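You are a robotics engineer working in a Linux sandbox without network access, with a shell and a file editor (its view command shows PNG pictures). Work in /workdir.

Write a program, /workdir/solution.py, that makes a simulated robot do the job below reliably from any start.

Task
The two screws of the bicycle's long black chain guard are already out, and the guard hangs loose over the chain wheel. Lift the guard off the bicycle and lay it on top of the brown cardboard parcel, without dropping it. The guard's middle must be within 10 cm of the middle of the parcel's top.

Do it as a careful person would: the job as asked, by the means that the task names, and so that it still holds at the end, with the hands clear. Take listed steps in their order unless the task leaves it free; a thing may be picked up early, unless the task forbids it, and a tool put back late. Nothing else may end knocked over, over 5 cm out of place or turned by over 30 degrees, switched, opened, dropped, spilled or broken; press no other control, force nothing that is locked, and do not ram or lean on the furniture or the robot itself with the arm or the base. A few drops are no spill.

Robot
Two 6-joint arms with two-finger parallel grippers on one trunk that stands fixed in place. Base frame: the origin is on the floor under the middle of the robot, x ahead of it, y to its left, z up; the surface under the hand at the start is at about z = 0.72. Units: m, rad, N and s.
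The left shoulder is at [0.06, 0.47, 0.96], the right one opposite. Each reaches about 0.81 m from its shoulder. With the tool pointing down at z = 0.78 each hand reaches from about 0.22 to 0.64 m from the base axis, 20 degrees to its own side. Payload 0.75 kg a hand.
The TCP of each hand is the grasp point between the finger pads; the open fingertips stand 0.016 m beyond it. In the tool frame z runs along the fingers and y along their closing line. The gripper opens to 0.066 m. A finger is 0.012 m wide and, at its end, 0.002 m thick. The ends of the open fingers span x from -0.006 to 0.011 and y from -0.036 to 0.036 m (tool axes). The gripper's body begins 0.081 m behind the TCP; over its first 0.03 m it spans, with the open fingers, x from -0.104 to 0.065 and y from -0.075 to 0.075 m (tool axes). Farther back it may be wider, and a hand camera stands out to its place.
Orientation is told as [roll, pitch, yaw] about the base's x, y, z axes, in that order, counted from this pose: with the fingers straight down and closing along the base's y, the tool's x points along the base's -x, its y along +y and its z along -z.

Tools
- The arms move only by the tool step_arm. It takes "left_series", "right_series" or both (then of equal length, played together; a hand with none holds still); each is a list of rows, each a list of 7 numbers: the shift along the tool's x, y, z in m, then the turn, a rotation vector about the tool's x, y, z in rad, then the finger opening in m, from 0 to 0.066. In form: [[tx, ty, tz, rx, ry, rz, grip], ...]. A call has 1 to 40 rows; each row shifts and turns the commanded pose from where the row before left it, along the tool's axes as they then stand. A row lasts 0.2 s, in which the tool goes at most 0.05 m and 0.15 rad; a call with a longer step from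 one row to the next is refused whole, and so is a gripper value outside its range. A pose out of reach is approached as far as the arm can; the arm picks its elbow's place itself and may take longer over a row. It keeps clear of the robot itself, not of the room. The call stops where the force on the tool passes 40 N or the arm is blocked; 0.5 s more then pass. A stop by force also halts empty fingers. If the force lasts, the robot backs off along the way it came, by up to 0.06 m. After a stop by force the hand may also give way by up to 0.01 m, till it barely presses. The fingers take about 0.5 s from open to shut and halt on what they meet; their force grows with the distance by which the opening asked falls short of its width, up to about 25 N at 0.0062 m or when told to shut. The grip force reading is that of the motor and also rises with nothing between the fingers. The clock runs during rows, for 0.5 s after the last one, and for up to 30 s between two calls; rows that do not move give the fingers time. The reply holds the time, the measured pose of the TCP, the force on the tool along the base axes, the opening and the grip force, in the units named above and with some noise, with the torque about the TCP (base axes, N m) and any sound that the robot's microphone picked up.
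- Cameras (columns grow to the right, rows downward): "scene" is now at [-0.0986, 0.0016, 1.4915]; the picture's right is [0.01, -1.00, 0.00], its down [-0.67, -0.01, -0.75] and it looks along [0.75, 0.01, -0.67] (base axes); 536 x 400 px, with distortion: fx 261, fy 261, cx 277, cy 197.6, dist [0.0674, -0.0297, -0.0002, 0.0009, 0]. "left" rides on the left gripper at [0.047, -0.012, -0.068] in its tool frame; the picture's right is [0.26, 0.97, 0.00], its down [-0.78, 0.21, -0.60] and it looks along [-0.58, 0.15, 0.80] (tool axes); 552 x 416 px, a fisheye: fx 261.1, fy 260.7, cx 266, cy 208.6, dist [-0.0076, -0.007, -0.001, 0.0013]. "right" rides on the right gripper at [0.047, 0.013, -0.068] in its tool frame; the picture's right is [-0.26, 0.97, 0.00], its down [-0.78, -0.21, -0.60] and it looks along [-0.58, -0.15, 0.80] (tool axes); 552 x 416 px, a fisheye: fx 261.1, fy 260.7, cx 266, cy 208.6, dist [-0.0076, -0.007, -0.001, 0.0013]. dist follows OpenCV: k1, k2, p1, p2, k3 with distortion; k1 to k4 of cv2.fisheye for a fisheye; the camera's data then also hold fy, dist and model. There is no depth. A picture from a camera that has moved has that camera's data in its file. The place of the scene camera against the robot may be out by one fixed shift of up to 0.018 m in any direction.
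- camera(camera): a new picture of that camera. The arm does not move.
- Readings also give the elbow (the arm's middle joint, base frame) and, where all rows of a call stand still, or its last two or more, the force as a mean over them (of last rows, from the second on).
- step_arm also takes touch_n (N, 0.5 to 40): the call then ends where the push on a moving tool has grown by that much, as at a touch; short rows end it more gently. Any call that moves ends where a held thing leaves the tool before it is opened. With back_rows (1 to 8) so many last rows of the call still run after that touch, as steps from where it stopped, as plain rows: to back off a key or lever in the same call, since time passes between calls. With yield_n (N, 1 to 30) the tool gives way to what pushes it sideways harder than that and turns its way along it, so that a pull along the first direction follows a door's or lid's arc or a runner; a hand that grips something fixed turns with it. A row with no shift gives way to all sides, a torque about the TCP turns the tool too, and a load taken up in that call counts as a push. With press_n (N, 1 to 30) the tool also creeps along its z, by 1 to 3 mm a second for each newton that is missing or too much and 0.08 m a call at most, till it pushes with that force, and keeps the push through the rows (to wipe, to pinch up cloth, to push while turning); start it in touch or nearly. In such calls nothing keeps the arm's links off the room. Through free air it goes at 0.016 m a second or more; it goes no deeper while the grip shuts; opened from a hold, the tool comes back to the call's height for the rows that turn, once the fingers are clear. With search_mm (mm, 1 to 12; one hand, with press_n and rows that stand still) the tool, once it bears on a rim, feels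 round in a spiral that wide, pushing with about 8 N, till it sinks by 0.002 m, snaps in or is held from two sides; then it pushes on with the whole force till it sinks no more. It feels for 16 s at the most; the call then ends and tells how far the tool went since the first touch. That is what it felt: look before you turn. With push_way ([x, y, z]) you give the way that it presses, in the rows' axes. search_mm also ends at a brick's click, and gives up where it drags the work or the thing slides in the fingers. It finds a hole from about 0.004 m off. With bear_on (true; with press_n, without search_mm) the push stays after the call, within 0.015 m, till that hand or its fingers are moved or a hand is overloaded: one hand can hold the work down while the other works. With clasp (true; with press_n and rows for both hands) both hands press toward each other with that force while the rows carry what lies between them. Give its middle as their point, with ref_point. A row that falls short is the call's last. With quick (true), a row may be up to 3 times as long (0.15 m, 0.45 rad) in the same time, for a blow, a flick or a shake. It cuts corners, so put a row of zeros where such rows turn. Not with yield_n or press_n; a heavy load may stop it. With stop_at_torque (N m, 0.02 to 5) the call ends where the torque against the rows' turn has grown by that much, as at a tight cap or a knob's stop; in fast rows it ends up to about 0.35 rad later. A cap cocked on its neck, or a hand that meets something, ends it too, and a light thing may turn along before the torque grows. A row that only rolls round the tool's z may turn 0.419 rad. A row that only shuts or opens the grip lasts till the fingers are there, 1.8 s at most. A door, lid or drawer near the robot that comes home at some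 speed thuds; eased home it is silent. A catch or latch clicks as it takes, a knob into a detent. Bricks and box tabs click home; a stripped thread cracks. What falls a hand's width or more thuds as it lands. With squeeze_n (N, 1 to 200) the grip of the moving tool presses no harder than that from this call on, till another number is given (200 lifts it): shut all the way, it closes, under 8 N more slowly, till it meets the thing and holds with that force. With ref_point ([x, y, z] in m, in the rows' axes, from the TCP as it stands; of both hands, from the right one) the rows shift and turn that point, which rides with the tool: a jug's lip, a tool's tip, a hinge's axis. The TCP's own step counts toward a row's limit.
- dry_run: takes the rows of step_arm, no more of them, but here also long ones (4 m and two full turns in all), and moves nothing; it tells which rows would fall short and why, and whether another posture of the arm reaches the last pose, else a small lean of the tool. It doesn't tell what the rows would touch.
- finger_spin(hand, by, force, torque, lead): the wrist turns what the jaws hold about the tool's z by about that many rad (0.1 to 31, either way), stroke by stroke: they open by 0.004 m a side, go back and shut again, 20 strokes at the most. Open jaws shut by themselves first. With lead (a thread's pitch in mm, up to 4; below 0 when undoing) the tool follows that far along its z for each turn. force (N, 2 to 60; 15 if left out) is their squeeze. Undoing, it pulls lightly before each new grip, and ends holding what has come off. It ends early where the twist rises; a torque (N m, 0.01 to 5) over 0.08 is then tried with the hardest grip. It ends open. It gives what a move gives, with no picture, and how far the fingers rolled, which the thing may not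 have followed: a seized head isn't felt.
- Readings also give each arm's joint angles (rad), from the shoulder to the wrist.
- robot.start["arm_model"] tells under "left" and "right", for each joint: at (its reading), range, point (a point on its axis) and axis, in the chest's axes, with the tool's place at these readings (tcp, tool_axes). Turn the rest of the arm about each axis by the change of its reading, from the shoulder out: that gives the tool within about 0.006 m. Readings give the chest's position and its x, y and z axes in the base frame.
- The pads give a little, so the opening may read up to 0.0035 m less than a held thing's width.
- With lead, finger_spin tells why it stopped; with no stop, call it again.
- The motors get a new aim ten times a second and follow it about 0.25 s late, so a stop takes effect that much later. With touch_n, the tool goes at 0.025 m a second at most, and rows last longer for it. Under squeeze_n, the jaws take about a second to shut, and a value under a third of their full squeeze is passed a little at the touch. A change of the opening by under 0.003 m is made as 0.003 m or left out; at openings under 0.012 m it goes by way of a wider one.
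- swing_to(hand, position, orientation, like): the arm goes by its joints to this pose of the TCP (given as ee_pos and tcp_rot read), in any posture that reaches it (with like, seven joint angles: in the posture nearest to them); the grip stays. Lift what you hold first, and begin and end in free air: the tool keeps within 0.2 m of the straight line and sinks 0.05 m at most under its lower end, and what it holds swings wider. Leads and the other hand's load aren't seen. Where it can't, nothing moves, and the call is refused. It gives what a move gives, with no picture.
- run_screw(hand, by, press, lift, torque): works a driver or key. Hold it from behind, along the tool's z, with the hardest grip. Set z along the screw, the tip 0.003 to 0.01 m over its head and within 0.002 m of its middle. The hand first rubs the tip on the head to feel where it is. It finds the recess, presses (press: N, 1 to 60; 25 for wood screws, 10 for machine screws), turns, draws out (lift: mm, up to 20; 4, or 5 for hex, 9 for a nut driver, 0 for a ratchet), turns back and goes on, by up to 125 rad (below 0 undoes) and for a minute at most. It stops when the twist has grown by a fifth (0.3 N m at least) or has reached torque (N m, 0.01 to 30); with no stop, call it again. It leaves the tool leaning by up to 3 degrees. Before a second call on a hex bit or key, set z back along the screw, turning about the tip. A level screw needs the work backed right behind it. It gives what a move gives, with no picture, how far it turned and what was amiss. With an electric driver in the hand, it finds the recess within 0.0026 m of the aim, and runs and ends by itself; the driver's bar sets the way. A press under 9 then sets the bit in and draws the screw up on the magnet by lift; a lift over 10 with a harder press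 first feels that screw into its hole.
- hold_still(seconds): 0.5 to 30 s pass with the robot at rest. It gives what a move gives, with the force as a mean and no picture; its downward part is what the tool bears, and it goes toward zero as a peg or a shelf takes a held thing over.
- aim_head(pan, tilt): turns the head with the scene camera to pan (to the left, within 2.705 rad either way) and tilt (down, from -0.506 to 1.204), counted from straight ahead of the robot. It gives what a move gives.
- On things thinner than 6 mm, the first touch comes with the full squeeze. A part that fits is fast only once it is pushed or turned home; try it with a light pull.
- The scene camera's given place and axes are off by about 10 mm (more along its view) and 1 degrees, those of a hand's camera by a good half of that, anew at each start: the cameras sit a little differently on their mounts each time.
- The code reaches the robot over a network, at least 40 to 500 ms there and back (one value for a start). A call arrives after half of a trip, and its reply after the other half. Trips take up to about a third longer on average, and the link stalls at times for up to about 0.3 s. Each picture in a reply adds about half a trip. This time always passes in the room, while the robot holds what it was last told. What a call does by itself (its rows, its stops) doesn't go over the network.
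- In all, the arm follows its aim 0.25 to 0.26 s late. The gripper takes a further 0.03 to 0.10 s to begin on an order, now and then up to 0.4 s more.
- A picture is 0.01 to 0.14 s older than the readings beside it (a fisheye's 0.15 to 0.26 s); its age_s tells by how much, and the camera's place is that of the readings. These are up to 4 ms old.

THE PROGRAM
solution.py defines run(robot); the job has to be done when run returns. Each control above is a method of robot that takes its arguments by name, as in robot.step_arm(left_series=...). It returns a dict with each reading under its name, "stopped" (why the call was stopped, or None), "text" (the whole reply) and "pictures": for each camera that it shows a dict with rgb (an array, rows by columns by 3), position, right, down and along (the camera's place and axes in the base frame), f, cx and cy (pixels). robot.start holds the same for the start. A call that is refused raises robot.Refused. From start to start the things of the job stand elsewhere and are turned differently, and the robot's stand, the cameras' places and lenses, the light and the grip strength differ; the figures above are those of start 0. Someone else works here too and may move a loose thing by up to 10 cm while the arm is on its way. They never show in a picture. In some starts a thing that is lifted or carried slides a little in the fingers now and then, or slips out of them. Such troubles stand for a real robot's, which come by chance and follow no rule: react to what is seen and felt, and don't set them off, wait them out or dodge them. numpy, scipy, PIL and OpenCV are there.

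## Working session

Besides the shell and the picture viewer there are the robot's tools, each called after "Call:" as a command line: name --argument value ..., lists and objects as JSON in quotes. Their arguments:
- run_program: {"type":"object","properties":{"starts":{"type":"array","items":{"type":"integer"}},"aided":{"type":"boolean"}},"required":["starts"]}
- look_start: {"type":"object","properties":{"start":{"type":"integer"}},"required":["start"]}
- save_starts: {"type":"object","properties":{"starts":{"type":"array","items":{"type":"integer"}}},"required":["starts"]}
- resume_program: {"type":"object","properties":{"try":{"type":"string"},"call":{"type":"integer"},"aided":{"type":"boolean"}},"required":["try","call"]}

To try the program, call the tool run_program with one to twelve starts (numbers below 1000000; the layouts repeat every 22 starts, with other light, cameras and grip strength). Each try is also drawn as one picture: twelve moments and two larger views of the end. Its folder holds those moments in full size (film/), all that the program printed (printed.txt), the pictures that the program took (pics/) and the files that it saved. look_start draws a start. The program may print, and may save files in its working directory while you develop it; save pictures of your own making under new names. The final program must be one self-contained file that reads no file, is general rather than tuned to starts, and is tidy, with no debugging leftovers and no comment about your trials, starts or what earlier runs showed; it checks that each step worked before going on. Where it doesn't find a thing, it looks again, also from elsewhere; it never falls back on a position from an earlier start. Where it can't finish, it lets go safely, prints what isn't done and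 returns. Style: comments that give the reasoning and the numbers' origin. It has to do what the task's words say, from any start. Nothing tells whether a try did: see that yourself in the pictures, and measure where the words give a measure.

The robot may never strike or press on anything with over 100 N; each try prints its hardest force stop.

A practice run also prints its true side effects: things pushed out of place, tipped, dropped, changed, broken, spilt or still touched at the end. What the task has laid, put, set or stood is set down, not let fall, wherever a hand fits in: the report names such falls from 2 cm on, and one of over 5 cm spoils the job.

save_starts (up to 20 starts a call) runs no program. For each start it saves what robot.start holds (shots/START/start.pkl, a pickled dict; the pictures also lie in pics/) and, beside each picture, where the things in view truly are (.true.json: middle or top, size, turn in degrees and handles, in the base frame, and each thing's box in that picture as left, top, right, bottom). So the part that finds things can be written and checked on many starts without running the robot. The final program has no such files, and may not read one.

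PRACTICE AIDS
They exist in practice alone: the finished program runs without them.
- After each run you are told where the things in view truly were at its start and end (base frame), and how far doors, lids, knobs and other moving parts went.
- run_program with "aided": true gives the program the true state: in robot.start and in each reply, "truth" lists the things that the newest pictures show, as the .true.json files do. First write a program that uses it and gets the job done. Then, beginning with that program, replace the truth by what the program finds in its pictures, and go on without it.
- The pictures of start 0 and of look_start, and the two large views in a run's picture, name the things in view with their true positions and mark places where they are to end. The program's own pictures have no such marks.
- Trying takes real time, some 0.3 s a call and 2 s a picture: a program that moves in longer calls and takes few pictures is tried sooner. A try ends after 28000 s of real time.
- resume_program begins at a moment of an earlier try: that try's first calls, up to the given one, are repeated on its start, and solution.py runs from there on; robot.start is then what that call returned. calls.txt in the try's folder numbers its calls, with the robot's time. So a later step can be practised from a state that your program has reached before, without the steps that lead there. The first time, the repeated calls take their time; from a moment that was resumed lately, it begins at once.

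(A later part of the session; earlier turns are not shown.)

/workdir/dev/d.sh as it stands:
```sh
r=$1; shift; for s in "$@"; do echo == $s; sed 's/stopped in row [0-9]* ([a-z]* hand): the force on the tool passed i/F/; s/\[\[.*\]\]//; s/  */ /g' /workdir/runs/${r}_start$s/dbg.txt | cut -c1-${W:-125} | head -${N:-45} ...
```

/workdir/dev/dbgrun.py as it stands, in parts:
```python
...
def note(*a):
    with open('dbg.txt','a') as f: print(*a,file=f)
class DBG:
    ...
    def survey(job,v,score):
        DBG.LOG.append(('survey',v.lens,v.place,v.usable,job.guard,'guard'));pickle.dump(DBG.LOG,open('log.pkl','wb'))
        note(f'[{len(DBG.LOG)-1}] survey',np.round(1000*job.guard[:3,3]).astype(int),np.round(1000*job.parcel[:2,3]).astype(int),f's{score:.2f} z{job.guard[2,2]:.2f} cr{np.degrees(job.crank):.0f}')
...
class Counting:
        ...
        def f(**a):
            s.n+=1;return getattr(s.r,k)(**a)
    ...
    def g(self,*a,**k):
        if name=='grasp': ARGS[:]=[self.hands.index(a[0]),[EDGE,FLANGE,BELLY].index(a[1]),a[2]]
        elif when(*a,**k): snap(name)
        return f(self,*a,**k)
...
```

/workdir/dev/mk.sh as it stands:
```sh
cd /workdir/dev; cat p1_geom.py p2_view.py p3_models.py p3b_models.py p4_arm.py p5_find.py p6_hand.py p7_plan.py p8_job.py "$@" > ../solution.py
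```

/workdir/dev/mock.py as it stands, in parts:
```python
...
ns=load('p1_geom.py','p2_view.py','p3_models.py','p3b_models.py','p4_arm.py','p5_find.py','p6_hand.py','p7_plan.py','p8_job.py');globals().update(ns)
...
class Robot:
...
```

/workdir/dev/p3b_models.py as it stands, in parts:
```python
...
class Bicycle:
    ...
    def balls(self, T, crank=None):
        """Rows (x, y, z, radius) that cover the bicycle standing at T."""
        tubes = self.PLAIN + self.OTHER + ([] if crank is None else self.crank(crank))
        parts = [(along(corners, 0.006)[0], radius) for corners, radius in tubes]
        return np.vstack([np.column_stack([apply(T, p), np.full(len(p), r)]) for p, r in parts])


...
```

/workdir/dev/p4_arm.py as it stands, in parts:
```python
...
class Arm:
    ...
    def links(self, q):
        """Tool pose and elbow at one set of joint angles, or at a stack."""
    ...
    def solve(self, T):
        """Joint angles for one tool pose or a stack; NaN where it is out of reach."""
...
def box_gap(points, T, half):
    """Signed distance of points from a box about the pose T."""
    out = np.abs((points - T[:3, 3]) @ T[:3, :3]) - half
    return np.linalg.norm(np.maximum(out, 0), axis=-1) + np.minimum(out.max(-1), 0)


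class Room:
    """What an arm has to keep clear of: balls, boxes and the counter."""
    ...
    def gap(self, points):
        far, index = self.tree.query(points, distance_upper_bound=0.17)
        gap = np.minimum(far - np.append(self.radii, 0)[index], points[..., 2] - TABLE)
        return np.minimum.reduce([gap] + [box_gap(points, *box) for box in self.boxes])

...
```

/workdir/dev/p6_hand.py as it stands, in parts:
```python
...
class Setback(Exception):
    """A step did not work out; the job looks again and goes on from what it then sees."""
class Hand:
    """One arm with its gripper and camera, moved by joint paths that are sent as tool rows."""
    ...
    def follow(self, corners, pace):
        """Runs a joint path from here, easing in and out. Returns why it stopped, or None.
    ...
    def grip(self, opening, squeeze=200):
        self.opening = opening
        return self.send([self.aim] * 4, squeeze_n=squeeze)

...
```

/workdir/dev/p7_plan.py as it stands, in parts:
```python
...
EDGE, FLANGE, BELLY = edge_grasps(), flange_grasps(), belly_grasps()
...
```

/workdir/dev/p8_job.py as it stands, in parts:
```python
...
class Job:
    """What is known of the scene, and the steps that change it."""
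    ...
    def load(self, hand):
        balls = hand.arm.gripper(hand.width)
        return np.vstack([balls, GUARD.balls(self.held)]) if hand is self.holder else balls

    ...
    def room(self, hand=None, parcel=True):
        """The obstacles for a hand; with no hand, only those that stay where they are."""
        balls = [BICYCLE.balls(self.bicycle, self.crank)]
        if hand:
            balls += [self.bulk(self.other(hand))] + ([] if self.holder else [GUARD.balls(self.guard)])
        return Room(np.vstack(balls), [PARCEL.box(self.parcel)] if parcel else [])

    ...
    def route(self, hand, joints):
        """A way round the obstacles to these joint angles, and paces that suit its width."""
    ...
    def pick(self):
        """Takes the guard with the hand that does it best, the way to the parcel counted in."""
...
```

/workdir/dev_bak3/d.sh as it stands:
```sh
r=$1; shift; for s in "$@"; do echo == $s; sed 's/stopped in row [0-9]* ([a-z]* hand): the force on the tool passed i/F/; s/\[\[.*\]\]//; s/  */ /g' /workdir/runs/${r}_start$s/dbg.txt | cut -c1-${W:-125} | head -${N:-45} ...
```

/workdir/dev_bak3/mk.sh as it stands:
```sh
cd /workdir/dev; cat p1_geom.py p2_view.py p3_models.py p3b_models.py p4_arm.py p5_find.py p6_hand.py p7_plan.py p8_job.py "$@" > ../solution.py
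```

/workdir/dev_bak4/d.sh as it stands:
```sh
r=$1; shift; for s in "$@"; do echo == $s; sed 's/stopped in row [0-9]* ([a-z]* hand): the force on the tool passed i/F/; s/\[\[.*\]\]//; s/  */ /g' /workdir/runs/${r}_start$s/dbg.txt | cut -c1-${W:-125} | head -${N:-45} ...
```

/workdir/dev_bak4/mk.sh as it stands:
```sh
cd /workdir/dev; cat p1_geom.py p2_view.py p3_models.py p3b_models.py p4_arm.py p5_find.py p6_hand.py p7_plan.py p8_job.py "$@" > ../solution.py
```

Call:
run_program --starts '[551,553,554,557,558,562,564,570]'

```text
start 551: the program ran to its end; ended at 138 s after 67 calls; force stops 0; side effects: none; picture: runs/075_start551/film.png
truly, at the start (base frame, m): chain guard middle [0.555, 0.073, 1.022], turned -92.0 degrees; parcel middle [0.374, -0.302, 0.795], turned 119.0 degrees; stand catch middle [0.53, 0.481, 1.092], turned to -0.0 degrees (shut 0.0, open 90.0); rear sprocket middle [0.565, 0.447, 1.112], turned to -2.3 degrees (shut 0.0, open 360.0); rear wheel middle [0.612, 0.447, 1.112], turned to 0.0 degrees (shut 0.0, open 360.0); front wheel middle [0.572, -0.671, 1.063], turned to -0.6 degrees (shut 0.0, open 360.0); rear guard bracket middle [0.549, 0.187, 1.11], turned to 0.0 degrees (shut 0.0, open 0.0); front brake stirrup middle [0.589, -0.498, 1.407], slid to -0.0 (shut 0.0, open 0.004); long brake rod middle [0.589, -0.235, 1.269], slid to -0.0 (shut -0.001, open 0.005); bicycle stand middle [0.611, 0.43, 0.887], turned to -0.0 degrees (shut 0.0, open 72.0)
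truly, at the end (base frame, m): chain guard middle [0.385, -0.284, 0.885], turned 75.0 degrees; parcel middle [0.374, -0.302, 0.795], turned 119.0 degrees; rear wheel middle [0.612, 0.447, 1.112], turned to 0.0 degrees (shut 0.0, open 360.0); front wheel middle [0.572, -0.671, 1.062], turned to -0.6 degrees (shut 0.0, open 360.0); front brake stirrup middle [0.588, -0.498, 1.406], slid to -0.0 (shut 0.0, open 0.004); rear guard bracket middle [0.549, 0.187, 1.11], turned to -0.0 degrees (shut 0.0, open 0.0); long brake rod middle [0.589, -0.235, 1.269], slid to -0.0 (shut -0.001, open 0.005); upper bell crank middle [0.59, -0.375, 1.423], turned to -0.0 degrees (shut -3.0, open 15.0); front guard bracket middle [0.558, -0.15, 1.087], turned to 0.0 degrees (shut 0.0, open 0.0); bicycle stand middle [0.611, 0.43, 0.887], turned to -0.0 degrees (shut 0.0, open 72.0)
truly, parts that move: stand catch turns from 0 (shut) to 90 (open) degrees: -0 at the start, -0 to -0 on the way, -0 at the end; rear sprocket turns from 0 (shut) to 360 (open) degrees: -2.3 at the start, -3.9 to -2.3 on the way, -3.9 at the end; rear wheel turns from 0 (shut) to 360 (open) degrees: 0 at the start, 0 to 0 on the way, 0 at the end; front wheel turns from 0 (shut) to 360 (open) degrees: -0.6 at the start, -0.6 to -0.6 on the way, -0.6 at the end; rear guard bracket turns from 0 (shut) to 0 (open) degrees: 0 at the start, 0 to 0 on the way, -0 at the end; front brake stirrup slides from 0 (shut) to 4 (open) mm: -0 at the start, -0 to -0 on the way, -0 at the end; long brake rod slides from -1 (shut) to 5 (open) mm: -0 at the start, -0 to -0 on the way, -0 at the end; bicycle stand turns from 0 (shut) to 72 (open) degrees: -0 at the start, -0 to -0 on the way, -0 at the end
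The guard lies on the parcel.

start 553: the program ran to its end; ended at 166 s after 74 calls; force stops 3, the hardest at 40 N; side effects: none; picture: runs/075_start553/film.png
truly, at the start (base frame, m): chain guard middle [0.705, 0.223, 1.022], turned -92.0 degrees; parcel middle [0.534, -0.097, 0.795], turned 102.0 degrees; stand catch middle [0.68, 0.631, 1.092], turned to -0.0 degrees (shut 0.0, open 90.0); rear guard bracket middle [0.699, 0.337, 1.11], turned to 0.0 degrees (shut 0.0, open 0.0); front wheel middle [0.722, -0.521, 1.063], turned to -0.6 degrees (shut 0.0, open 360.0); rear sprocket middle [0.715, 0.597, 1.112], turned to -2.3 degrees (shut 0.0, open 360.0); right pedal middle [0.612, 0.232, 0.942], turned to 0.0 degrees (shut 0.0, open 360.0)
truly, at the end (base frame, m): chain guard middle [0.551, -0.095, 0.885], turned 121.0 degrees; parcel middle [0.534, -0.097, 0.795], turned 102.0 degrees; stand catch middle [0.68, 0.631, 1.092], turned to -0.0 degrees (shut 0.0, open 90.0); rear guard bracket middle [0.699, 0.337, 1.11], turned to -0.0 degrees (shut 0.0, open 0.0); front wheel middle [0.721, -0.521, 1.062], turned to -0.6 degrees (shut 0.0, open 360.0); rear sprocket middle [0.715, 0.597, 1.112], turned to -29.3 degrees (shut 0.0, open 360.0)
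truly, parts that move: stand catch turns from 0 (shut) to 90 (open) degrees: -0 at the start, -0 to -0 on the way, -0 at the end; rear guard bracket turns from 0 (shut) to 0 (open) degrees: 0 at the start, 0 to 0 on the way, -0 at the end; front wheel turns from 0 (shut) to 360 (open) degrees: -0.6 at the start, -0.6 to -0.6 on the way, -0.6 at the end; rear sprocket turns from 0 (shut) to 360 (open) degrees: -2.3 at the start, -29.3 to -2.3 on the way, -29.3 at the end; right pedal turns from 0 (shut) to 360 (open) degrees: 0 at the start, 0 to 0 on the way, 0 at the end; rear brake stirrup slides from 0 (shut) to 4 (open) mm: -0 at the start, -0 to -0 on the way, -0 at the end; rear wheel turns from 0 (shut) to 360 (open) degrees: 0 at the start, 0 to 0 on the way, 0 at the end; pedal crank turns from 0 (shut) to 360 (open) degrees: -1 at the start, -12.2 to -1 on the way, -12.2 at the end
The guard lies on the parcel.

start 554: the program ran to its end; ended at 144 s after 75 calls; force stops 0; side effects: none; picture: runs/075_start554/film.png
truly, at the start (base frame, m): chain guard middle [0.605, 0.123, 1.022], turned -92.0 degrees; parcel middle [0.456, -0.118, 0.795], turned 30.0 degrees; stand catch middle [0.58, 0.531, 1.092], turned to -0.0 degrees (shut 0.0, open 90.0); rear sprocket middle [0.615, 0.497, 1.112], turned to -2.3 degrees (shut 0.0, open 360.0); rear wheel middle [0.662, 0.497, 1.112], turned to 0.0 degrees (shut 0.0, open 360.0); front wheel middle [0.622, -0.621, 1.063], turned to -0.6 degrees (shut 0.0, open 360.0); rear guard bracket middle [0.599, 0.237, 1.11], turned to 0.0 degrees (shut 0.0, open 0.0); front brake stirrup middle [0.639, -0.448, 1.407], slid to -0.0 (shut 0.0, open 0.004)
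truly, at the end (base frame, m): chain guard middle [0.484, -0.077, 0.885], turned 149.0 degrees; parcel middle [0.456, -0.118, 0.795], turned 30.0 degrees; stand catch middle [0.58, 0.531, 1.092], turned to -0.0 degrees (shut 0.0, open 90.0); rear sprocket middle [0.615, 0.497, 1.112], turned to -3.6 degrees (shut 0.0, open 360.0); front wheel middle [0.622, -0.621, 1.062], turned to -0.6 degrees (shut 0.0, open 360.0); rear wheel middle [0.662, 0.497, 1.112], turned to 0.0 degrees (shut 0.0, open 360.0); rear guard bracket middle [0.599, 0.237, 1.11], turned to -0.0 degrees (shut 0.0, open 0.0); front brake stirrup middle [0.639, -0.448, 1.406], slid to -0.0 (shut 0.0, open 0.004)
truly, parts that move: stand catch turns from 0 (shut) to 90 (open) degrees: -0 at the start, -0 to -0 on the way, -0 at the end; rear sprocket turns from 0 (shut) to 360 (open) degrees: -2.3 at the start, -3.7 to -2.3 on the way, -3.6 at the end; rear wheel turns from 0 (shut) to 360 (open) degrees: 0 at the start, 0 to 0 on the way, 0 at the end; front wheel turns from 0 (shut) to 360 (open) degrees: -0.6 at the start, -0.6 to -0.6 on the way, -0.6 at the end; rear guard bracket turns from 0 (shut) to 0 (open) degrees: 0 at the start, 0 to 0 on the way, -0 at the end; front brake stirrup slides from 0 (shut) to 4 (open) mm: -0 at the start, -0 to -0 on the way, -0 at the end; right pedal turns from 0 (shut) to 360 (open) degrees: 0 at the start, 0 to 0 on the way, 0 at the end; bicycle stand turns from 0 (shut) to 72 (open) degrees: -0 at the start, -0 to -0 on the way, -0 at the end
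The guard lies on the parcel.

start 557: the program ran to its end; ended at 53 s after 20 calls; force stops 0; side effects: none; picture: runs/075_start557/film.png
truly, at the start (base frame, m): chain guard middle [0.624, 0.162, 1.022], turned -47.0 degrees; parcel middle [0.685, -0.166, 0.795], turned -137.0 degrees; bicycle stand middle [0.411, 0.453, 0.887], turned to -0.0 degrees (shut 0.0, open 72.0); brown rag middle [0.467, 0.345, 0.735], its own corners [[0.486, 0.395, 0.721], [0.418, 0.438, 0.72], [0.439, 0.34, 0.721], [0.545, 0.351, 0.722]], 25% lying open; short screw middle [0.585, 0.376, 0.724], turned -15.0 degrees; stand catch middle [0.317, 0.432, 1.092], turned to -0.0 degrees (shut 0.0, open 90.0); pliers handle middle [0.637, 0.335, 0.729], turned to -0.0 degrees (shut -13.0, open 22.0); combination pliers middle [0.651, 0.36, 0.728], turned -45.0 degrees; rear sprocket middle [0.366, 0.433, 1.112], turned to -2.3 degrees (shut 0.0, open 360.0); rear wheel middle [0.399, 0.466, 1.112], turned to 0.0 degrees (shut 0.0, open 360.0); right pedal middle [0.552, 0.102, 0.942], turned to 0.0 degrees (shut 0.0, open 360.0)
truly, at the end (base frame, m): chain guard middle [0.625, 0.159, 1.022], turned -47.0 degrees; parcel middle [0.685, -0.166, 0.795], turned -137.0 degrees; stand catch middle [0.32, 0.431, 1.092], turned to -0.0 degrees (shut 0.0, open 90.0); rear sprocket middle [0.368, 0.431, 1.112], turned to -4.2 degrees (shut 0.0, open 360.0); rear wheel middle [0.402, 0.464, 1.112], turned to -0.0 degrees (shut 0.0, open 360.0); bicycle stand middle [0.413, 0.451, 0.887], turned to -0.0 degrees (shut 0.0, open 72.0); brown rag middle [0.467, 0.345, 0.735], its own corners [[0.486, 0.394, 0.721], [0.418, 0.438, 0.72], [0.439, 0.34, 0.72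], [0.545, 0.351, 0.722]], 25% lying open
truly, parts that move: bicycle stand turns from 0 (shut) to 72 (open) degrees: -0 at the start, -0 to -0 on the way, -0 at the end; stand catch turns from 0 (shut) to 90 (open) degrees: -0 at the start, -0 to -0 on the way, -0 at the end; pliers handle turns from -13 (shut) to 22 (open) degrees: -0 at the start, -0 to -0 on the way, -0 at the end; rear sprocket turns from 0 (shut) to 360 (open) degrees: -2.3 at the start, -4.2 to -2.3 on the way, -4.2 at the end; rear wheel turns from 0 (shut) to 360 (open) degrees: 0 at the start, 0 to 0 on the way, -0 at the end; right pedal turns from 0 (shut) to 360 (open) degrees: 0 at the start, 0 to 0 on the way, 0 at the end
Setback: the arm stopped: it fell short
Setback: the arm stopped: stopped in row 7 (left hand): the arm was blocked (forearm on something outside); the commanded pose is now the measured one
Setback: the arm stopped: it fell short
Setback: the arm stopped: it fell short
Setback: the arm stopped: it fell short
Setback: the arm stopped: it fell short
A hand stays where it is: the arm stopped: it fell short
Not done: the guard was not seen lying on the parcel.

start 558: the program ran to its end; ended at 253 s after 126 calls; force stops 2, the hardest at 40 N; side effects: none; picture: runs/075_start558/film.png
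truly, at the start (base frame, m): chain guard middle [0.452, -0.411, 0.905], turned -146.0 degrees; parcel middle [0.578, -0.226, 0.795], turned -111.0 degrees; front guard bracket middle [0.395, -0.534, 1.087], turned to -0.0 degrees (shut 0.0, open 0.0); lower bell crank middle [0.441, -0.531, 1.101], turned to -0.0 degrees (shut -1.0, open 5.0); long brake rod middle [0.357, -0.616, 1.269], slid to -0.0 (shut -0.001, open 0.005); pedal crank middle [0.493, -0.494, 1.058], turned to -54.6 degrees (shut 0.0, open 360.0); right pedal middle [0.387, -0.407, 0.88], turned to 56.1 degrees (shut 0.0, open 360.0); rear brake stirrup middle [0.603, -0.399, 1.053], slid to -0.0 (shut 0.0, open 0.004); left pedal middle [0.617, -0.599, 1.236], turned to 0.4 degrees (shut 0.0, open 360.0); upper bell crank middle [0.259, -0.715, 1.423], turned to -0.0 degrees (shut -3.0, open 15.0); rear guard bracket middle [0.628, -0.289, 1.11], turned to -0.0 degrees (shut 0.0, open 0.0); front brake stirrup middle [0.171, -0.8, 1.406], slid to -0.0 (shut 0.0, open 0.004); bicycle middle [0.663, -0.343, 1.34], turned -135.0 degrees
truly, at the end (base frame, m): chain guard middle [0.463, -0.402, 0.905], turned -147.0 degrees; parcel middle [0.578, -0.226, 0.795], turned -111.0 degrees; front guard bracket middle [0.395, -0.534, 1.087], turned to -0.0 degrees (shut 0.0, open 0.0); lower bell crank middle [0.44, -0.531, 1.101], turned to -0.0 degrees (shut -1.0, open 5.0); long brake rod middle [0.357, -0.615, 1.269], slid to -0.0 (shut -0.001, open 0.005); pedal crank middle [0.493, -0.494, 1.058], turned to -50.8 degrees (shut 0.0, open 360.0); right pedal middle [0.395, -0.399, 0.88], turned to 52.4 degrees (shut 0.0, open 360.0); rear brake stirrup middle [0.603, -0.399, 1.053], slid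 to -0.0 (shut 0.0, open 0.004); left pedal middle [0.609, -0.607, 1.236], turned to 0.4 degrees (shut 0.0, open 360.0); upper bell crank middle [0.259, -0.714, 1.423], turned to -0.0 degrees (shut -3.0, open 15.0); rear guard bracket middle [0.628, -0.289, 1.11], turned to -0.0 degrees (shut 0.0, open 0.0); front brake stirrup middle [0.17, -0.8, 1.406], slid to -0.0 (shut 0.0, open 0.004); bicycle middle [0.662, -0.342, 1.34], turned -135.0 degrees
truly, parts that move: front guard bracket turns from 0 (shut) to 0 (open) degrees: -0 at the start, -0 to -0 on the way, -0 at the end; lower bell crank turns from -1 (shut) to 5 (open) degrees: -0 at the start, -0 to -0 on the way, -0 at the end; long brake rod slides from -1 (shut) to 5 (open) mm: -0 at the start, -0 to -0 on the way, -0 at the end; pedal crank turns from 0 (shut) to 360 (open) degrees: -54.6 at the start, -54.6 to -49.8 on the way, -50.8 at the end; right pedal turns from 0 (shut) to 360 (open) degrees: 56.1 at the start, 43.4 to 56.1 on the way, 52.4 at the end; rear brake stirrup slides from 0 (shut) to 4 (open) mm: -0 at the start, -0 to -0 on the way, -0 at the end; left pedal turns from 0 (shut) to 360 (open) degrees: 0.4 at the start, 0.4 to 0.4 on the way, 0.4 at the end; upper bell crank turns from -3 (shut) to 15 (open) degrees: -0 at the start, -0 to -0 on the way, -0 at the end
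Setback: the arm stopped: out of reach
Setback: the arm stopped: out of reach
Setback: the fingers missed the guard
Setback: the guard is not where the hand expected it
Setback: the arm stopped: out of reach
Setback: the arm stopped: out of reach
Not done: the guard was not seen lying on the parcel.

start 562: the program ran to its end; ended at 154 s after 72 calls; force stops 0; side effects: none; picture: runs/075_start562/film.png
truly, at the start (base frame, m): chain guard middle [0.555, 0.073, 1.022], turned -92.0 degrees; parcel middle [0.434, -0.14, 0.795], turned 61.0 degrees; stand catch middle [0.53, 0.481, 1.092], turned to -0.0 degrees (shut 0.0, open 90.0); rear sprocket middle [0.565, 0.447, 1.112], turned to -2.3 degrees (shut 0.0, open 360.0); rear wheel middle [0.612, 0.447, 1.112], turned to 0.0 degrees (shut 0.0, open 360.0); front wheel middle [0.572, -0.671, 1.063], turned to -0.6 degrees (shut 0.0, open 360.0); rear guard bracket middle [0.549, 0.187, 1.11], turned to 0.0 degrees (shut 0.0, open 0.0); front brake stirrup middle [0.589, -0.498, 1.407], slid to -0.0 (shut 0.0, open 0.004); long brake rod middle [0.589, -0.235, 1.269], slid to -0.0 (shut -0.001, open 0.005); upper bell crank middle [0.59, -0.375, 1.423], turned to -0.0 degrees (shut -3.0, open 15.0); bicycle stand middle [0.611, 0.43, 0.887], turned to -0.0 degrees (shut 0.0, open 72.0)
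truly, at the end (base frame, m): chain guard middle [0.45, -0.118, 0.885], turned 137.0 degrees; parcel middle [0.434, -0.14, 0.795], turned 61.0 degrees; stand catch middle [0.53, 0.481, 1.092], turned to -0.0 degrees (shut 0.0, open 90.0); rear sprocket middle [0.565, 0.447, 1.112], turned to -3.5 degrees (shut 0.0, open 360.0); rear wheel middle [0.612, 0.447, 1.112], turned to 0.0 degrees (shut 0.0, open 360.0); front wheel middle [0.572, -0.671, 1.062], turned to -0.6 degrees (shut 0.0, open 360.0); front brake stirrup middle [0.589, -0.498, 1.407], slid to -0.0 (shut 0.0, open 0.004); rear guard bracket middle [0.549, 0.187, 1.11], turned to -0.0 degrees (shut 0.0, open 0.0); long brake rod middle [0.589, -0.235, 1.269], slid to -0.0 (shut -0.001, open 0.005); upper bell crank middle [0.59, -0.375, 1.423], turned to -0.0 degrees (shut -3.0, open 15.0); front guard bracket middle [0.558, -0.15, 1.087], turned to 0.0 degrees (shut 0.0, open 0.0); bicycle stand middle [0.611, 0.43, 0.887], turned to -0.0 degrees (shut 0.0, open 72.0); rear guard screw middle [0.35, -0.55, 0.727], turned -90.0 degrees
truly, parts that move: stand catch turns from 0 (shut) to 90 (open) degrees: -0 at the start, -0 to -0 on the way, -0 at the end; rear sprocket turns from 0 (shut) to 360 (open) degrees: -2.3 at the start, -3.6 to -2.3 on the way, -3.5 at the end; rear wheel turns from 0 (shut) to 360 (open) degrees: 0 at the start, 0 to 0 on the way, 0 at the end; front wheel turns from 0 (shut) to 360 (open) degrees: -0.6 at the start, -0.6 to -0.6 on the way, -0.6 at the end; rear guard bracket turns from 0 (shut) to 0 (open) degrees: 0 at the start, 0 to 0 on the way, -0 at the end; front brake stirrup slides from 0 (shut) to 4 (open) mm: -0 at the start, -0 to -0 on the way, -0 at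 the end; long brake rod slides from -1 (shut) to 5 (open) mm: -0 at the start, -0 to -0 on the way, -0 at the end; upper bell crank turns from -3 (shut) to 15 (open) degrees: -0 at the start, -0 to -0 on the way, -0 at the end
The guard lies on the parcel.

start 564: the program ran to its end; ended at 185 s after 80 calls; force stops 0; side effects: none; picture: runs/075_start564/film.png
truly, at the start (base frame, m): chain guard middle [0.555, 0.073, 1.022], turned -92.0 degrees; parcel middle [0.414, -0.124, 0.795], turned 162.0 degrees; stand catch middle [0.53, 0.481, 1.092], turned to -0.0 degrees (shut 0.0, open 90.0); rear sprocket middle [0.565, 0.447, 1.112], turned to -2.3 degrees (shut 0.0, open 360.0); rear wheel middle [0.612, 0.447, 1.112], turned to 0.0 degrees (shut 0.0, open 360.0); front wheel middle [0.572, -0.671, 1.063], turned to -0.6 degrees (shut 0.0, open 360.0); rear guard bracket middle [0.549, 0.187, 1.11], turned to 0.0 degrees (shut 0.0, open 0.0); long brake rod middle [0.589, -0.235, 1.269], slid to -0.0 (shut -0.001, open 0.005); bicycle stand middle [0.611, 0.43, 0.887], turned to -0.0 degrees (shut 0.0, open 72.0)
truly, at the end (base frame, m): chain guard middle [0.432, -0.119, 0.885], turned 134.0 degrees; parcel middle [0.414, -0.124, 0.795], turned 162.0 degrees; stand catch middle [0.53, 0.481, 1.092], turned to -0.0 degrees (shut 0.0, open 90.0); rear sprocket middle [0.565, 0.447, 1.113], turned to -3.5 degrees (shut 0.0, open 360.0); rear wheel middle [0.612, 0.447, 1.112], turned to 0.0 degrees (shut 0.0, open 360.0); front wheel middle [0.572, -0.671, 1.063], turned to -0.6 degrees (shut 0.0, open 360.0); front brake stirrup middle [0.589, -0.498, 1.407], slid to -0.0 (shut 0.0, open 0.004); rear guard bracket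 middle [0.55, 0.187, 1.11], turned to -0.0 degrees (shut 0.0, open 0.0); long brake rod middle [0.589, -0.235, 1.269], slid to -0.0 (shut -0.001, open 0.005); upper bell crank middle [0.591, -0.375, 1.423], turned to -0.0 degrees (shut -3.0, open 15.0); front guard bracket middle [0.558, -0.15, 1.087], turned to 0.0 degrees (shut 0.0, open 0.0); bicycle stand middle [0.611, 0.43, 0.887], turned to -0.0 degrees (shut 0.0, open 72.0)
truly, parts that move: stand catch turns from 0 (shut) to 90 (open) degrees: -0 at the start, -0 to -0 on the way, -0 at the end; rear sprocket turns from 0 (shut) to 360 (open) degrees: -2.3 at the start, -3.5 to -2.3 on the way, -3.5 at the end; rear wheel turns from 0 (shut) to 360 (open) degrees: 0 at the start, 0 to 0 on the way, 0 at the end; front wheel turns from 0 (shut) to 360 (open) degrees: -0.6 at the start, -0.6 to -0.6 on the way, -0.6 at the end; rear guard bracket turns from 0 (shut) to 0 (open) degrees: 0 at the start, 0 to 0 on the way, -0 at the end; long brake rod slides from -1 (shut) to 5 (open) mm: -0 at the start, -0 to -0 on the way, -0 at the end; bicycle stand turns from 0 (shut) to 72 (open) degrees: -0 at the start, -0 to -0 on the way, -0 at the end; right pedal turns from 0 (shut) to 360 (open) degrees: 0 at the start, 0 to 0 on the way, 0 at the end
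The guard lies on the parcel.

start 570: the program ran to its end; ended at 171 s after 79 calls; force stops 4, the hardest at 40 N; side effects: none; picture: runs/075_start570/film.png
truly, at the start (base frame, m): chain guard middle [0.705, 0.223, 1.022], turned -92.0 degrees; parcel middle [0.552, -0.071, 0.795], turned -156.0 degrees; stand catch middle [0.68, 0.631, 1.092], turned to -0.0 degrees (shut 0.0, open 90.0); rear guard bracket middle [0.699, 0.337, 1.11], turned to 0.0 degrees (shut 0.0, open 0.0); rear sprocket middle [0.715, 0.597, 1.112], turned to -2.3 degrees (shut 0.0, open 360.0); front wheel middle [0.722, -0.521, 1.063], turned to -0.6 degrees (shut 0.0, open 360.0); right pedal middle [0.612, 0.232, 0.942], turned to 0.0 degrees (shut 0.0, open 360.0)
truly, at the end (base frame, m): chain guard middle [0.561, -0.064, 0.885], turned 155.0 degrees; parcel middle [0.552, -0.071, 0.795], turned -156.0 degrees; stand catch middle [0.68, 0.631, 1.092], turned to -0.0 degrees (shut 0.0, open 90.0); rear guard bracket middle [0.699, 0.337, 1.11], turned to -0.0 degrees (shut 0.0, open 0.0); front wheel middle [0.722, -0.521, 1.062], turned to -0.6 degrees (shut 0.0, open 360.0); rear sprocket middle [0.715, 0.597, 1.112], turned to -48.8 degrees (shut 0.0, open 360.0)
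truly, parts that move: stand catch turns from 0 (shut) to 90 (open) degrees: -0 at the start, -0 to -0 on the way, -0 at the end; rear guard bracket turns from 0 (shut) to 0 (open) degrees: 0 at the start, 0 to 0 on the way, -0 at the end; rear sprocket turns from 0 (shut) to 360 (open) degrees: -2.3 at the start, -48.8 to -2.3 on the way, -48.8 at the end; front wheel turns from 0 (shut) to 360 (open) degrees: -0.6 at the start, -0.6 to -0.6 on the way, -0.6 at the end; right pedal turns from 0 (shut) to 360 (open) degrees: 0 at the start, 0 to 0 on the way, 0 at the end; rear brake stirrup slides from 0 (shut) to 4 (open) mm: -0 at the start, -0 to -0 on the way, -0 at the end; rear wheel turns from 0 (shut) to 360 (open) degrees: 0 at the start, 0 to 0 on the way, 0 at the end; pedal crank turns from 0 (shut) to 360 (open) degrees: -1 at the start, -20.3 to -1 on the way, -20.3 at the end
The guard lies on the parcel.
```

```bash
cd /workdir/dev; N=16 W=150 sh d.sh 075 557; N=70 W=120 sh d.sh 075 558; python - <<'E'
import cv2,numpy as np,glob
fs=sorted(glob.glob('/workdir/runs/075_start557/film/*'));print(len(fs))
ims=[cv2.imread(fs[i]) for i in (0,3,5,11)]
im=np.vstack([np.hstack(ims[:2]),np.hstack(ims[2:])]);cv2.imwrite('/workdir/pics/a.jpg',np.uint8(255*(im/255)**.7))
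E
```

```text
== 557
[0] survey [ 638 162 1035] [ 712 -172] s2.00 z-0.29 cr221
pick left E 24 [6.2 6.7 8.7]
 ! t16 n49 e223 p[212 396 768] q[0.14, 0.24, 2.59, 0.44, 0.67, 0.16] f[ 3 -2 4]
SETBACK the arm stopped: it fell short
way m0.022 22/25/33 -> 25/32/43 sp3
 ! t24 n45 row 7 : the arm was blocked (forearm o e442 p[230 490 786] q[0.2, 0.35, 2.4, -0.31, 1.03, 0.61] f[ 0 1 -3]
SETBACK the arm stopped: stopped in row 7 (left hand): the arm was blocked (forearm on something outside); the command
 ! t26 n10 row 6 : the arm was blocked (forearm o e74 p[221 490 795] q[0.2, 0.35, 2.4, -0.3, 1.1, 0.6] f[-2 0 1]
 ! t38 n78 e426 p[217 402 785] q[0.22, 0.12, 2.61, 0.27, 0.67, 0.48] f[ 4 -1 7]
SETBACK the arm stopped: it fell short
 ! t40 n11 e75 p[217 402 785] q[0.22, 0.12, 2.61, 0.27, 0.67, 0.48] f[ 3 -1 7]
 ! t46 n49 e259 p[168 490 987] q[0.74, -0.24, 2.48, -0.48, 1.9, 0.73] f[ -1 2 -10]
SETBACK the arm stopped: it fell short
 ! t49 n17 e269 p[149 509 993] q[0.71, -0.24, 2.55, -0.49, 1.96, 0.79] f[ 3 -3 2]
SETBACK the arm stopped: it fell short
 ! t51 n17 e270 p[148 510 994] q[0.71, -0.24, 2.56, -0.49, 1.96, 0.8] f[ 4 -4 2]
== 558
[0] survey [ 469 -430 891] [ 588 -232] s1.56 z-1.00 cr146
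pick right F 111 [11.1 11.3 3. 3.4 3.7 3. 12.2]
[1] see 0.93 153,63,-79
[2] see 0.92 146,69,-122
SETBACK the arm stopped: out of reach
[3] survey [ 469 -430 892] [ 588 -232] s1.52 z-1.00 cr143
pick right F 111 [11.1 11.3 3. 3.4 3.7 3. 12.3]
[4] see 0.94 152,64,-79
[5] see 0.90 147,69,-123
SETBACK the arm stopped: out of reach
[6] survey [ 469 -430 892] [ 588 -232] s1.51 z-1.00 cr143
pick right F 58 [11.1 11.3 3. 3.4 3.7 3.2 12.2]
[7] see 0.93 84,65,-105
[8] see 0.81 71,104,-86
[9] see 0.87 74,100,-109
[10] see 0.89 46,44,-78
 ! t122 n6 row 6 F e42 p[ 405 -376 911] q[0.35, -0.13, 2.35, -0.36, 0.43, 0.02] f[1 3 4]
 in [ 6 9 17] [ 1 -3 1] w34
 ! t125 n4 row 1 F e31 p[ 404 -375 911] q[0.35, -0.13, 2.35, -0.36, 0.43, 0.02] f[0 2 4]
shut 0.0197
SETBACK the fingers missed the guard
[11] survey [ 480 -420 892] [ 588 -232] s1.51 z-1.00 cr143
pick right F 58 [11.1 3. 3.4 11.4 3.8 3. 12.2]
[12] see 0.92 84,65,-102
[13] see 0.82 57,15,-174
[14] see 0.38 70,35,-126
[15] see 0.35 82,66,-133
SETBACK the guard is not where the hand expected it
[16] survey [ 480 -420 892] [ 588 -232] s1.51 z-1.00 cr143
pick right F 111 [11.1 3.1 3.4 11.4 3.8 3. 12.3]
[17] see 0.96 151,63,-78
[18] see 0.89 147,68,-126
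SETBACK the arm stopped: out of reach
[19] survey [ 480 -420 892] [ 588 -232] s1.53 z-1.00 cr143
pick right F 111 [11.1 3. 3.4 11.4 3.8 3. 12.2]
[20] see 0.95 150,64,-79
[21] see 0.90 148,68,-126
SETBACK the arm stopped: out of reach
12
```

View /workdir/pics/a.jpg

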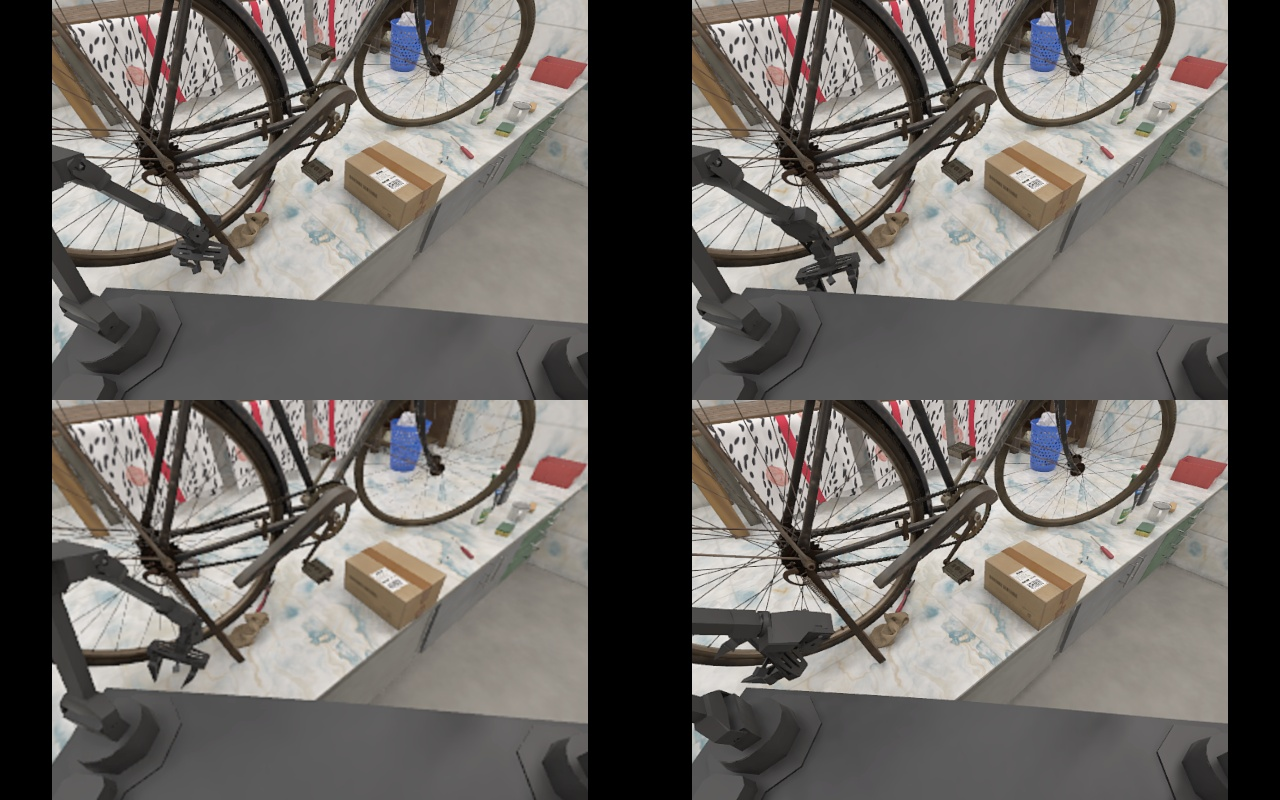

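```bash
cd /workdir/dev; cut -c1-260 ../runs/075_start557/calls.txt | head -14; python - <<'E'
import pickle,os,numpy as np
for s in sorted(map(int,os.listdir('../shots'))):
    p=pickle.load(open(f'../shots/{s}/start.pkl','rb'))
    if s%22 in (7,5,8) or abs(p['left_ee_pos'][2]-1.158)>.02 or abs(p['right_ee_pos'][2]-1.158)>.02: print(s,s%22,np.round(p['left_ee_pos'],2),np.round(p['left_joint angles'],2),np.round(p['right_ee_pos'],2))
E
```

```text
1 2.1 s camera
2 6.1 s step_arm
3 14.6 s step_arm
4 15.5 s step_arm
5 15.7 s camera
6 16.1 s camera
7 23.7 s step_arm
8 23.9 s camera
9 25.8 s step_arm
10 37.4 s step_arm
11 38.3 s step_arm
12 38.5 s camera
13 39.5 s step_arm
14 43.4 s step_arm
5 5 [0.3  0.47 1.16] [ 0.   -0.34  0.    1.58 -0.    1.9   0.  ] [ 0.3  -0.47  1.16]
7 7 [0.29 0.41 0.76] [0.25 0.24 0.   2.53 0.   0.39 0.24] [ 0.3  -0.47  1.16]
8 8 [0.3  0.47 1.16] [-0.   -0.34  0.    1.58  0.    1.9  -0.  ] [ 0.3  -0.47  1.16]
27 5 [0.3  0.47 1.16] [ 0.   -0.34  0.    1.59 -0.    1.9   0.  ] [ 0.3  -0.47  1.16]
29 7 [0.29 0.41 0.76] [0.25 0.24 0.   2.53 0.   0.39 0.24] [ 0.3  -0.47  1.16]
30 8 [0.3  0.47 1.16] [-0.   -0.34  0.    1.58  0.    1.9  -0.  ] [ 0.3  -0.47  1.16]
51 7 [0.29 0.41 0.76] [0.25 0.24 0.   2.53 0.   0.39 0.24] [ 0.3  -0.47  1.16]
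73 7 [0.29 0.41 0.76] [0.25 0.24 0.   2.53 0.   0.39 0.24] [ 0.3  -0.47  1.16]
95 7 [0.29 0.41 0.76] [0.25 0.24 0.   2.53 0.   0.39 0.24] [ 0.3  -0.47  1.16]
117 7 [0.29 0.41 0.76] [0.25 0.24 0.   2.53 0.   0.39 0.24] [ 0.3  -0.47  1.16]
139 7 [0.29 0.41 0.76] [0.25 0.24 0.   2.53 0.   0.39 0.24] [ 0.3  -0.47  1.16]
161 7 [0.29 0.41 0.76] [0.25 0.24 0.   2.53 0.   0.39 0.24] [ 0.3  -0.47  1.16]
183 7 [0.29 0.41 0.76] [0.25 0.24 0.   2.53 0.   0.39 0.24] [ 0.3  -0.47  1.16]
203 5 [0.3  0.47 1.16] [ 0.   -0.34  0.    1.58 -0.    1.9   0.  ] [ 0.3  -0.47  1.16]
205 7 [0.29 0.41 0.76] [0.25 0.24 0.   2.53 0.   0.39 0.24] [ 0.3  -0.47  1.16]
206 8 [0.3  0.47 1.16] [-0.   -0.34  0.    1.58  0.    1.9  -0.  ] [ 0.3  -0.47  1.16]
225 5 [0.3  0.47 1.16] [ 0.   -0.34  0.    1.58 -0.    1.9   0.  ] [ 0.3  -0.47  1.16]
227 7 [0.29 0.41 0.76] [0.25 0.24 0.   2.53 0.   0.39 0.24] [ 0.3  -0.47  1.16]
228 8 [0.3  0.47 1.16] [-0.   -0.34  0.    1.58  0.    1.9  -0.  ] [ 0.3  -0.47  1.16]
247 5 [0.3  0.47 1.16] [ 0.   -0.34  0.    1.58 -0.    1.9   0.  ] [ 0.3  -0.47  1.16]
249 7 [0.29 0.41 0.76] [0.25 0.24 0.   2.53 0.   0.39 0.24] [ 0.3  -0.47  1.16]
250 8 [0.3  0.47 1.16] [-0.   -0.34  0.    1.58  0.    1.9  -0.  ] [ 0.3  -0.47  1.16]
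271 7 [0.29 0.41 0.76] [0.25 0.24 0.   2.53 0.   0.39 0.24] [ 0.3  -0.47  1.16]
293 7 [0.29 0.41 0.76] [0.25 0.24 0.   2.53 0.   0.39 0.24] [ 0.3  -0.47  1.16]
315 7 [0.29 0.41 0.76] [0.25 0.24 0.   2.53 0.   0.39 0.24] [ 0.3  -0.47  1.16]
337 7 [0.29 0.41 0.76] [0.25 0.24 0.   2.53 0.   0.39 0.24] [ 0.3  -0.47  1.16]
```

Call:
save_starts --starts '[557,558]'

```text
shots/557: start.pkl, pics/000_scene.true.json, pics/000_right.true.json, pics/000_left.true.json
shots/558: start.pkl, pics/000_scene.true.json, pics/000_right.true.json, pics/000_left.true.json
```

```bash
cd /workdir/dev; cat > l7.py <<'E'
from mock import *
n=int(sys.argv[1]);rb=Robot(n);job=ns['Job'](rb);job.survey();h=job.hands[0]
print('bike',np.round(job.bicycle[:2,3],3),np.degrees(np.arctan2(job.bicycle[1,0],job.bicycle[0,0])).round(1),'offset',job.offset.round(3),'guard',job.guard[:3,3].round(3))
k=int(sys.argv[2]);h.width=.066
way,paces=job.route(h,h.arm.solve(job.guard@EDGE.looks[0,k]));room=job.room(h);load=job.load(h)
c,r=h.arm.balls(way,load);tr=np.minimum(*(box_gap(c,*b) for b in Room.TRUNK))-r;g=room.gap(c)-r
for i in range(0,len(way),max(1,len(way)//16)): print(i,np.round(way[i],2),np.round(h.arm.links(way[i])[0][:3,3],3),f'trunk {1000*tr[i].min():.0f}@{tr[i].argmin()} room {1000*g[i].min():.0f}@{g[i].argmin()}')
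E
OMP_NUM_THREADS=1 python l7.py 557 24; grep -l dry_run *.py | head; grep -h -m3 -A3 "dry" ../runs/*/printed.txt | head -20 | cut -c1-400
```

```text
bike [0.756 0.115] -45.3 offset [0. 0. 0.] guard [0.638 0.162 1.035]
0 [0.24 0.23 2.54 0.03 0.41 0.27] [0.28  0.413 0.759] trunk 61@20 room 1@18
11 [0.28 0.16 2.64 0.32 0.51 0.55] [0.226 0.39  0.769] trunk 26@20 room 30@19
22 [0.4  0.15 2.64 0.63 0.41 0.73] [0.237 0.346 0.773] trunk 25@14 room 30@19
33 [0.45 0.15 2.61 0.92 0.42 0.8 ] [0.247 0.308 0.782] trunk 25@14 room 30@19
44 [0.47 0.14 2.58 1.2  0.5  0.83] [0.253 0.272 0.801] trunk 27@14 room 34@17
55 [0.51 0.12 2.56 1.49 0.62 0.85] [0.257 0.226 0.832] trunk 30@14 room 38@17
66 [0.58 0.12 2.42 1.75 0.67 0.85] [0.303 0.164 0.887] trunk 78@14 room 42@17
77 [0.64 0.15 2.22 1.58 0.66 0.87] [0.327 0.118 0.922] trunk 105@32 room 45@22
88 [0.66 0.16 2.14 1.28 0.66 0.88] [0.323 0.116 0.918] trunk 105@32 room 49@22
99 [0.68 0.16 2.08 1.   0.66 0.89] [0.325 0.123 0.91 ] trunk 105@32 room 54@22
110 [0.71 0.17 2.02 0.7  0.68 0.9 ] [0.332 0.132 0.904] trunk 105@32 room 54@19
121 [0.73 0.18 1.96 0.42 0.68 0.91] [0.35  0.141 0.905] trunk 104@32 room 54@19
132 [0.75 0.18 1.9  0.14 0.68 0.92] [0.375 0.151 0.912] trunk 104@32 room 56@19
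143 [ 0.78  0.19  1.84 -0.14  0.69  0.92] [0.405 0.157 0.927] trunk 104@32 room 70@19
154 [ 0.8   0.2   1.78 -0.44  0.7   0.93] [0.437 0.158 0.956] trunk 104@32 room 59@5
165 [ 0.84  0.19  1.71 -0.75  0.71  0.94] [0.469 0.15  1.006] trunk 104@32 room 48@5
176 [ 0.87  0.23  1.63 -1.05  0.69  0.95] [0.496 0.127 1.05 ] trunk 103@32 room 54@0
187 [ 0.89  0.3   1.53 -1.35  0.71  0.96] [0.522 0.105 1.084] trunk 100@32 room 59@0
x1.py
```

```bash
cd /workdir/dev; cat > x7.py <<'E'
def run(robot):
    j=Job(robot);j.survey();h=j.hands[0];h.grip(Hand.OPEN)
    way,paces=j.route(h,h.arm.solve(j.guard@EDGE.looks[0,24]))
    st=robot.step_arm
    class R:
        Refused=robot.Refused
        def step_arm(s,**k):
            d=robot.dry_run(**k);note(len(k['left_series']),list(d.keys()),d['text'][:900]);r=st(**k);note(r['text'][:500]);return r
    h.robot=R();h.follow(way[:len(way)//3],paces[:len(way)//3])
E
sh mk.sh dbgrun.py x7.py
```

```text
(no output)
```

Call:
run_program --starts '[557]' --aided true

```text
start 557: the program ran to its end; ended at 16 s after 4 calls; force stops 0; side effects: none; picture: runs/077_start557/film.png
truly, at the start (base frame, m): chain guard middle [0.624, 0.162, 1.022], turned -47.0 degrees; parcel middle [0.685, -0.166, 0.795], turned -137.0 degrees; bicycle stand middle [0.411, 0.453, 0.887], turned to -0.0 degrees (shut 0.0, open 72.0); brown rag middle [0.467, 0.345, 0.735], its own corners [[0.486, 0.395, 0.721], [0.418, 0.438, 0.72], [0.439, 0.34, 0.721], [0.545, 0.351, 0.722]], 25% lying open; short screw middle [0.585, 0.376, 0.724], turned -15.0 degrees; stand catch middle [0.317, 0.432, 1.092], turned to -0.0 degrees (shut 0.0, open 90.0); pliers handle middle [0.637, 0.335, 0.729], turned to -0.0 degrees (shut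 -13.0, open 22.0); combination pliers middle [0.651, 0.36, 0.728], turned -45.0 degrees; rear sprocket middle [0.366, 0.433, 1.112], turned to -2.3 degrees (shut 0.0, open 360.0); rear wheel middle [0.399, 0.466, 1.112], turned to 0.0 degrees (shut 0.0, open 360.0); right pedal middle [0.552, 0.102, 0.942], turned to 0.0 degrees (shut 0.0, open 360.0)
truly, at the end (base frame, m): chain guard middle [0.624, 0.162, 1.022], turned -47.0 degrees; parcel middle [0.685, -0.166, 0.795], turned -137.0 degrees; stand catch middle [0.317, 0.432, 1.092], turned to -0.0 degrees (shut 0.0, open 90.0); bicycle stand middle [0.411, 0.453, 0.887], turned to -0.0 degrees (shut 0.0, open 72.0); rear sprocket middle [0.366, 0.433, 1.112], turned to -2.3 degrees (shut 0.0, open 360.0); brown rag middle [0.467, 0.345, 0.735], its own corners [[0.486, 0.395, 0.721], [0.418, 0.438, 0.72], [0.439, 0.34, 0.721], [0.545, 0.351, 0.722]], 25% lying open; rear wheel middle [0.399, 0.466, 1.112], turned to 0.0 degrees (shut 0.0, open 360.0); right pedal middle [0.552, 0.102, 0.942], turned to 0.0 degrees (shut 0.0, open 360.0); rear guard bracket middle [0.539, 0.238, 1.11], turned to 0.0 degrees (shut 0.0, open 0.0); short screw middle [0.585, 0.376, 0.724], turned -15.0 degrees
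truly, parts that move: bicycle stand turns from 0 (shut) to 72 (open) degrees: -0 at the start, -0 to -0 on the way, -0 at the end; stand catch turns from 0 (shut) to 90 (open) degrees: -0 at the start, -0 to -0 on the way, -0 at the end; pliers handle turns from -13 (shut) to 22 (open) degrees: -0 at the start, -0 to -0 on the way, -0 at the end; rear sprocket turns from 0 (shut) to 360 (open) degrees: -2.3 at the start, -2.3 to -2.3 on the way, -2.3 at the end; rear wheel turns from 0 (shut) to 360 (open) degrees: 0 at the start, 0 to 0 on the way, 0 at the end; right pedal turns from 0 (shut) to 360 (open) degrees: 0 at the start, 0 to 0 on the way, 0 at the end; rear guard bracket turns from 0 (shut) to 0 (open) degrees: 0 at the start, 0 to 0 on the way, 0 at the end
```

```bash
cd /workdir/runs; cat $(ls -d 076*)/dbg.txt | cut -c1-1000 | grep -v "^right\|^chest\|^head\|torque\|finger"
```

```text
ls: cannot access '076*': No such file or directory
cat: /dbg.txt: No such file or directory
```

```bash
cd /workdir/runs; cat 077*/dbg.txt | cut -c1-1000 | grep -v "^right\|^chest\|^head\|torque\|finger_f"
```

```text
[0] survey [ 638  162 1035] [ 712 -172] s2.00 z-0.29 cr221
37 ['stopped', 'text', 'every row is in reach', 'truth', 'pictures'] every row is in reach
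t: 16.0
left_ee_pos: [0.2189, 0.2629, 0.9208]
left_tcp_rot: [-0.131, 0.839, 1.269]
left_contact_force: [13.3, -3.4, -3.4]
left_grip_width: 0.066
left_joint angles: [0.318, -0.278, 0.0, 2.634, 1.108, 0.967, 0.888]
left_elbow: [0.0361, 0.4778, 1.2648]
```

```bash
cd /workdir/dev; cat > x7.py <<'E'
def run(robot):
    j=Job(robot);j.survey();h=j.hands[0];r0=h.robot
    class R:
        Refused=robot.Refused
        def step_arm(s,**k):
            rows=k['left_series'];d=robot.dry_run(left_series=rows);note(len(rows),d['text'][:900]);r=r0.step_arm(**k);note(r['text'][:200].split('\n')[:2],r['left_joint angles']);return r
    h.robot=R();f=h.follow
    def follow(way,p):
        pickle.dump((h.q,way,p),open('way.pkl','wb'));f(way,p);raise Setback('x')
    h.follow=follow
    try: j.pick()
    except Setback: pass
E
sh mk.sh dbgrun.py x7.py
```

```text
(no output)
```

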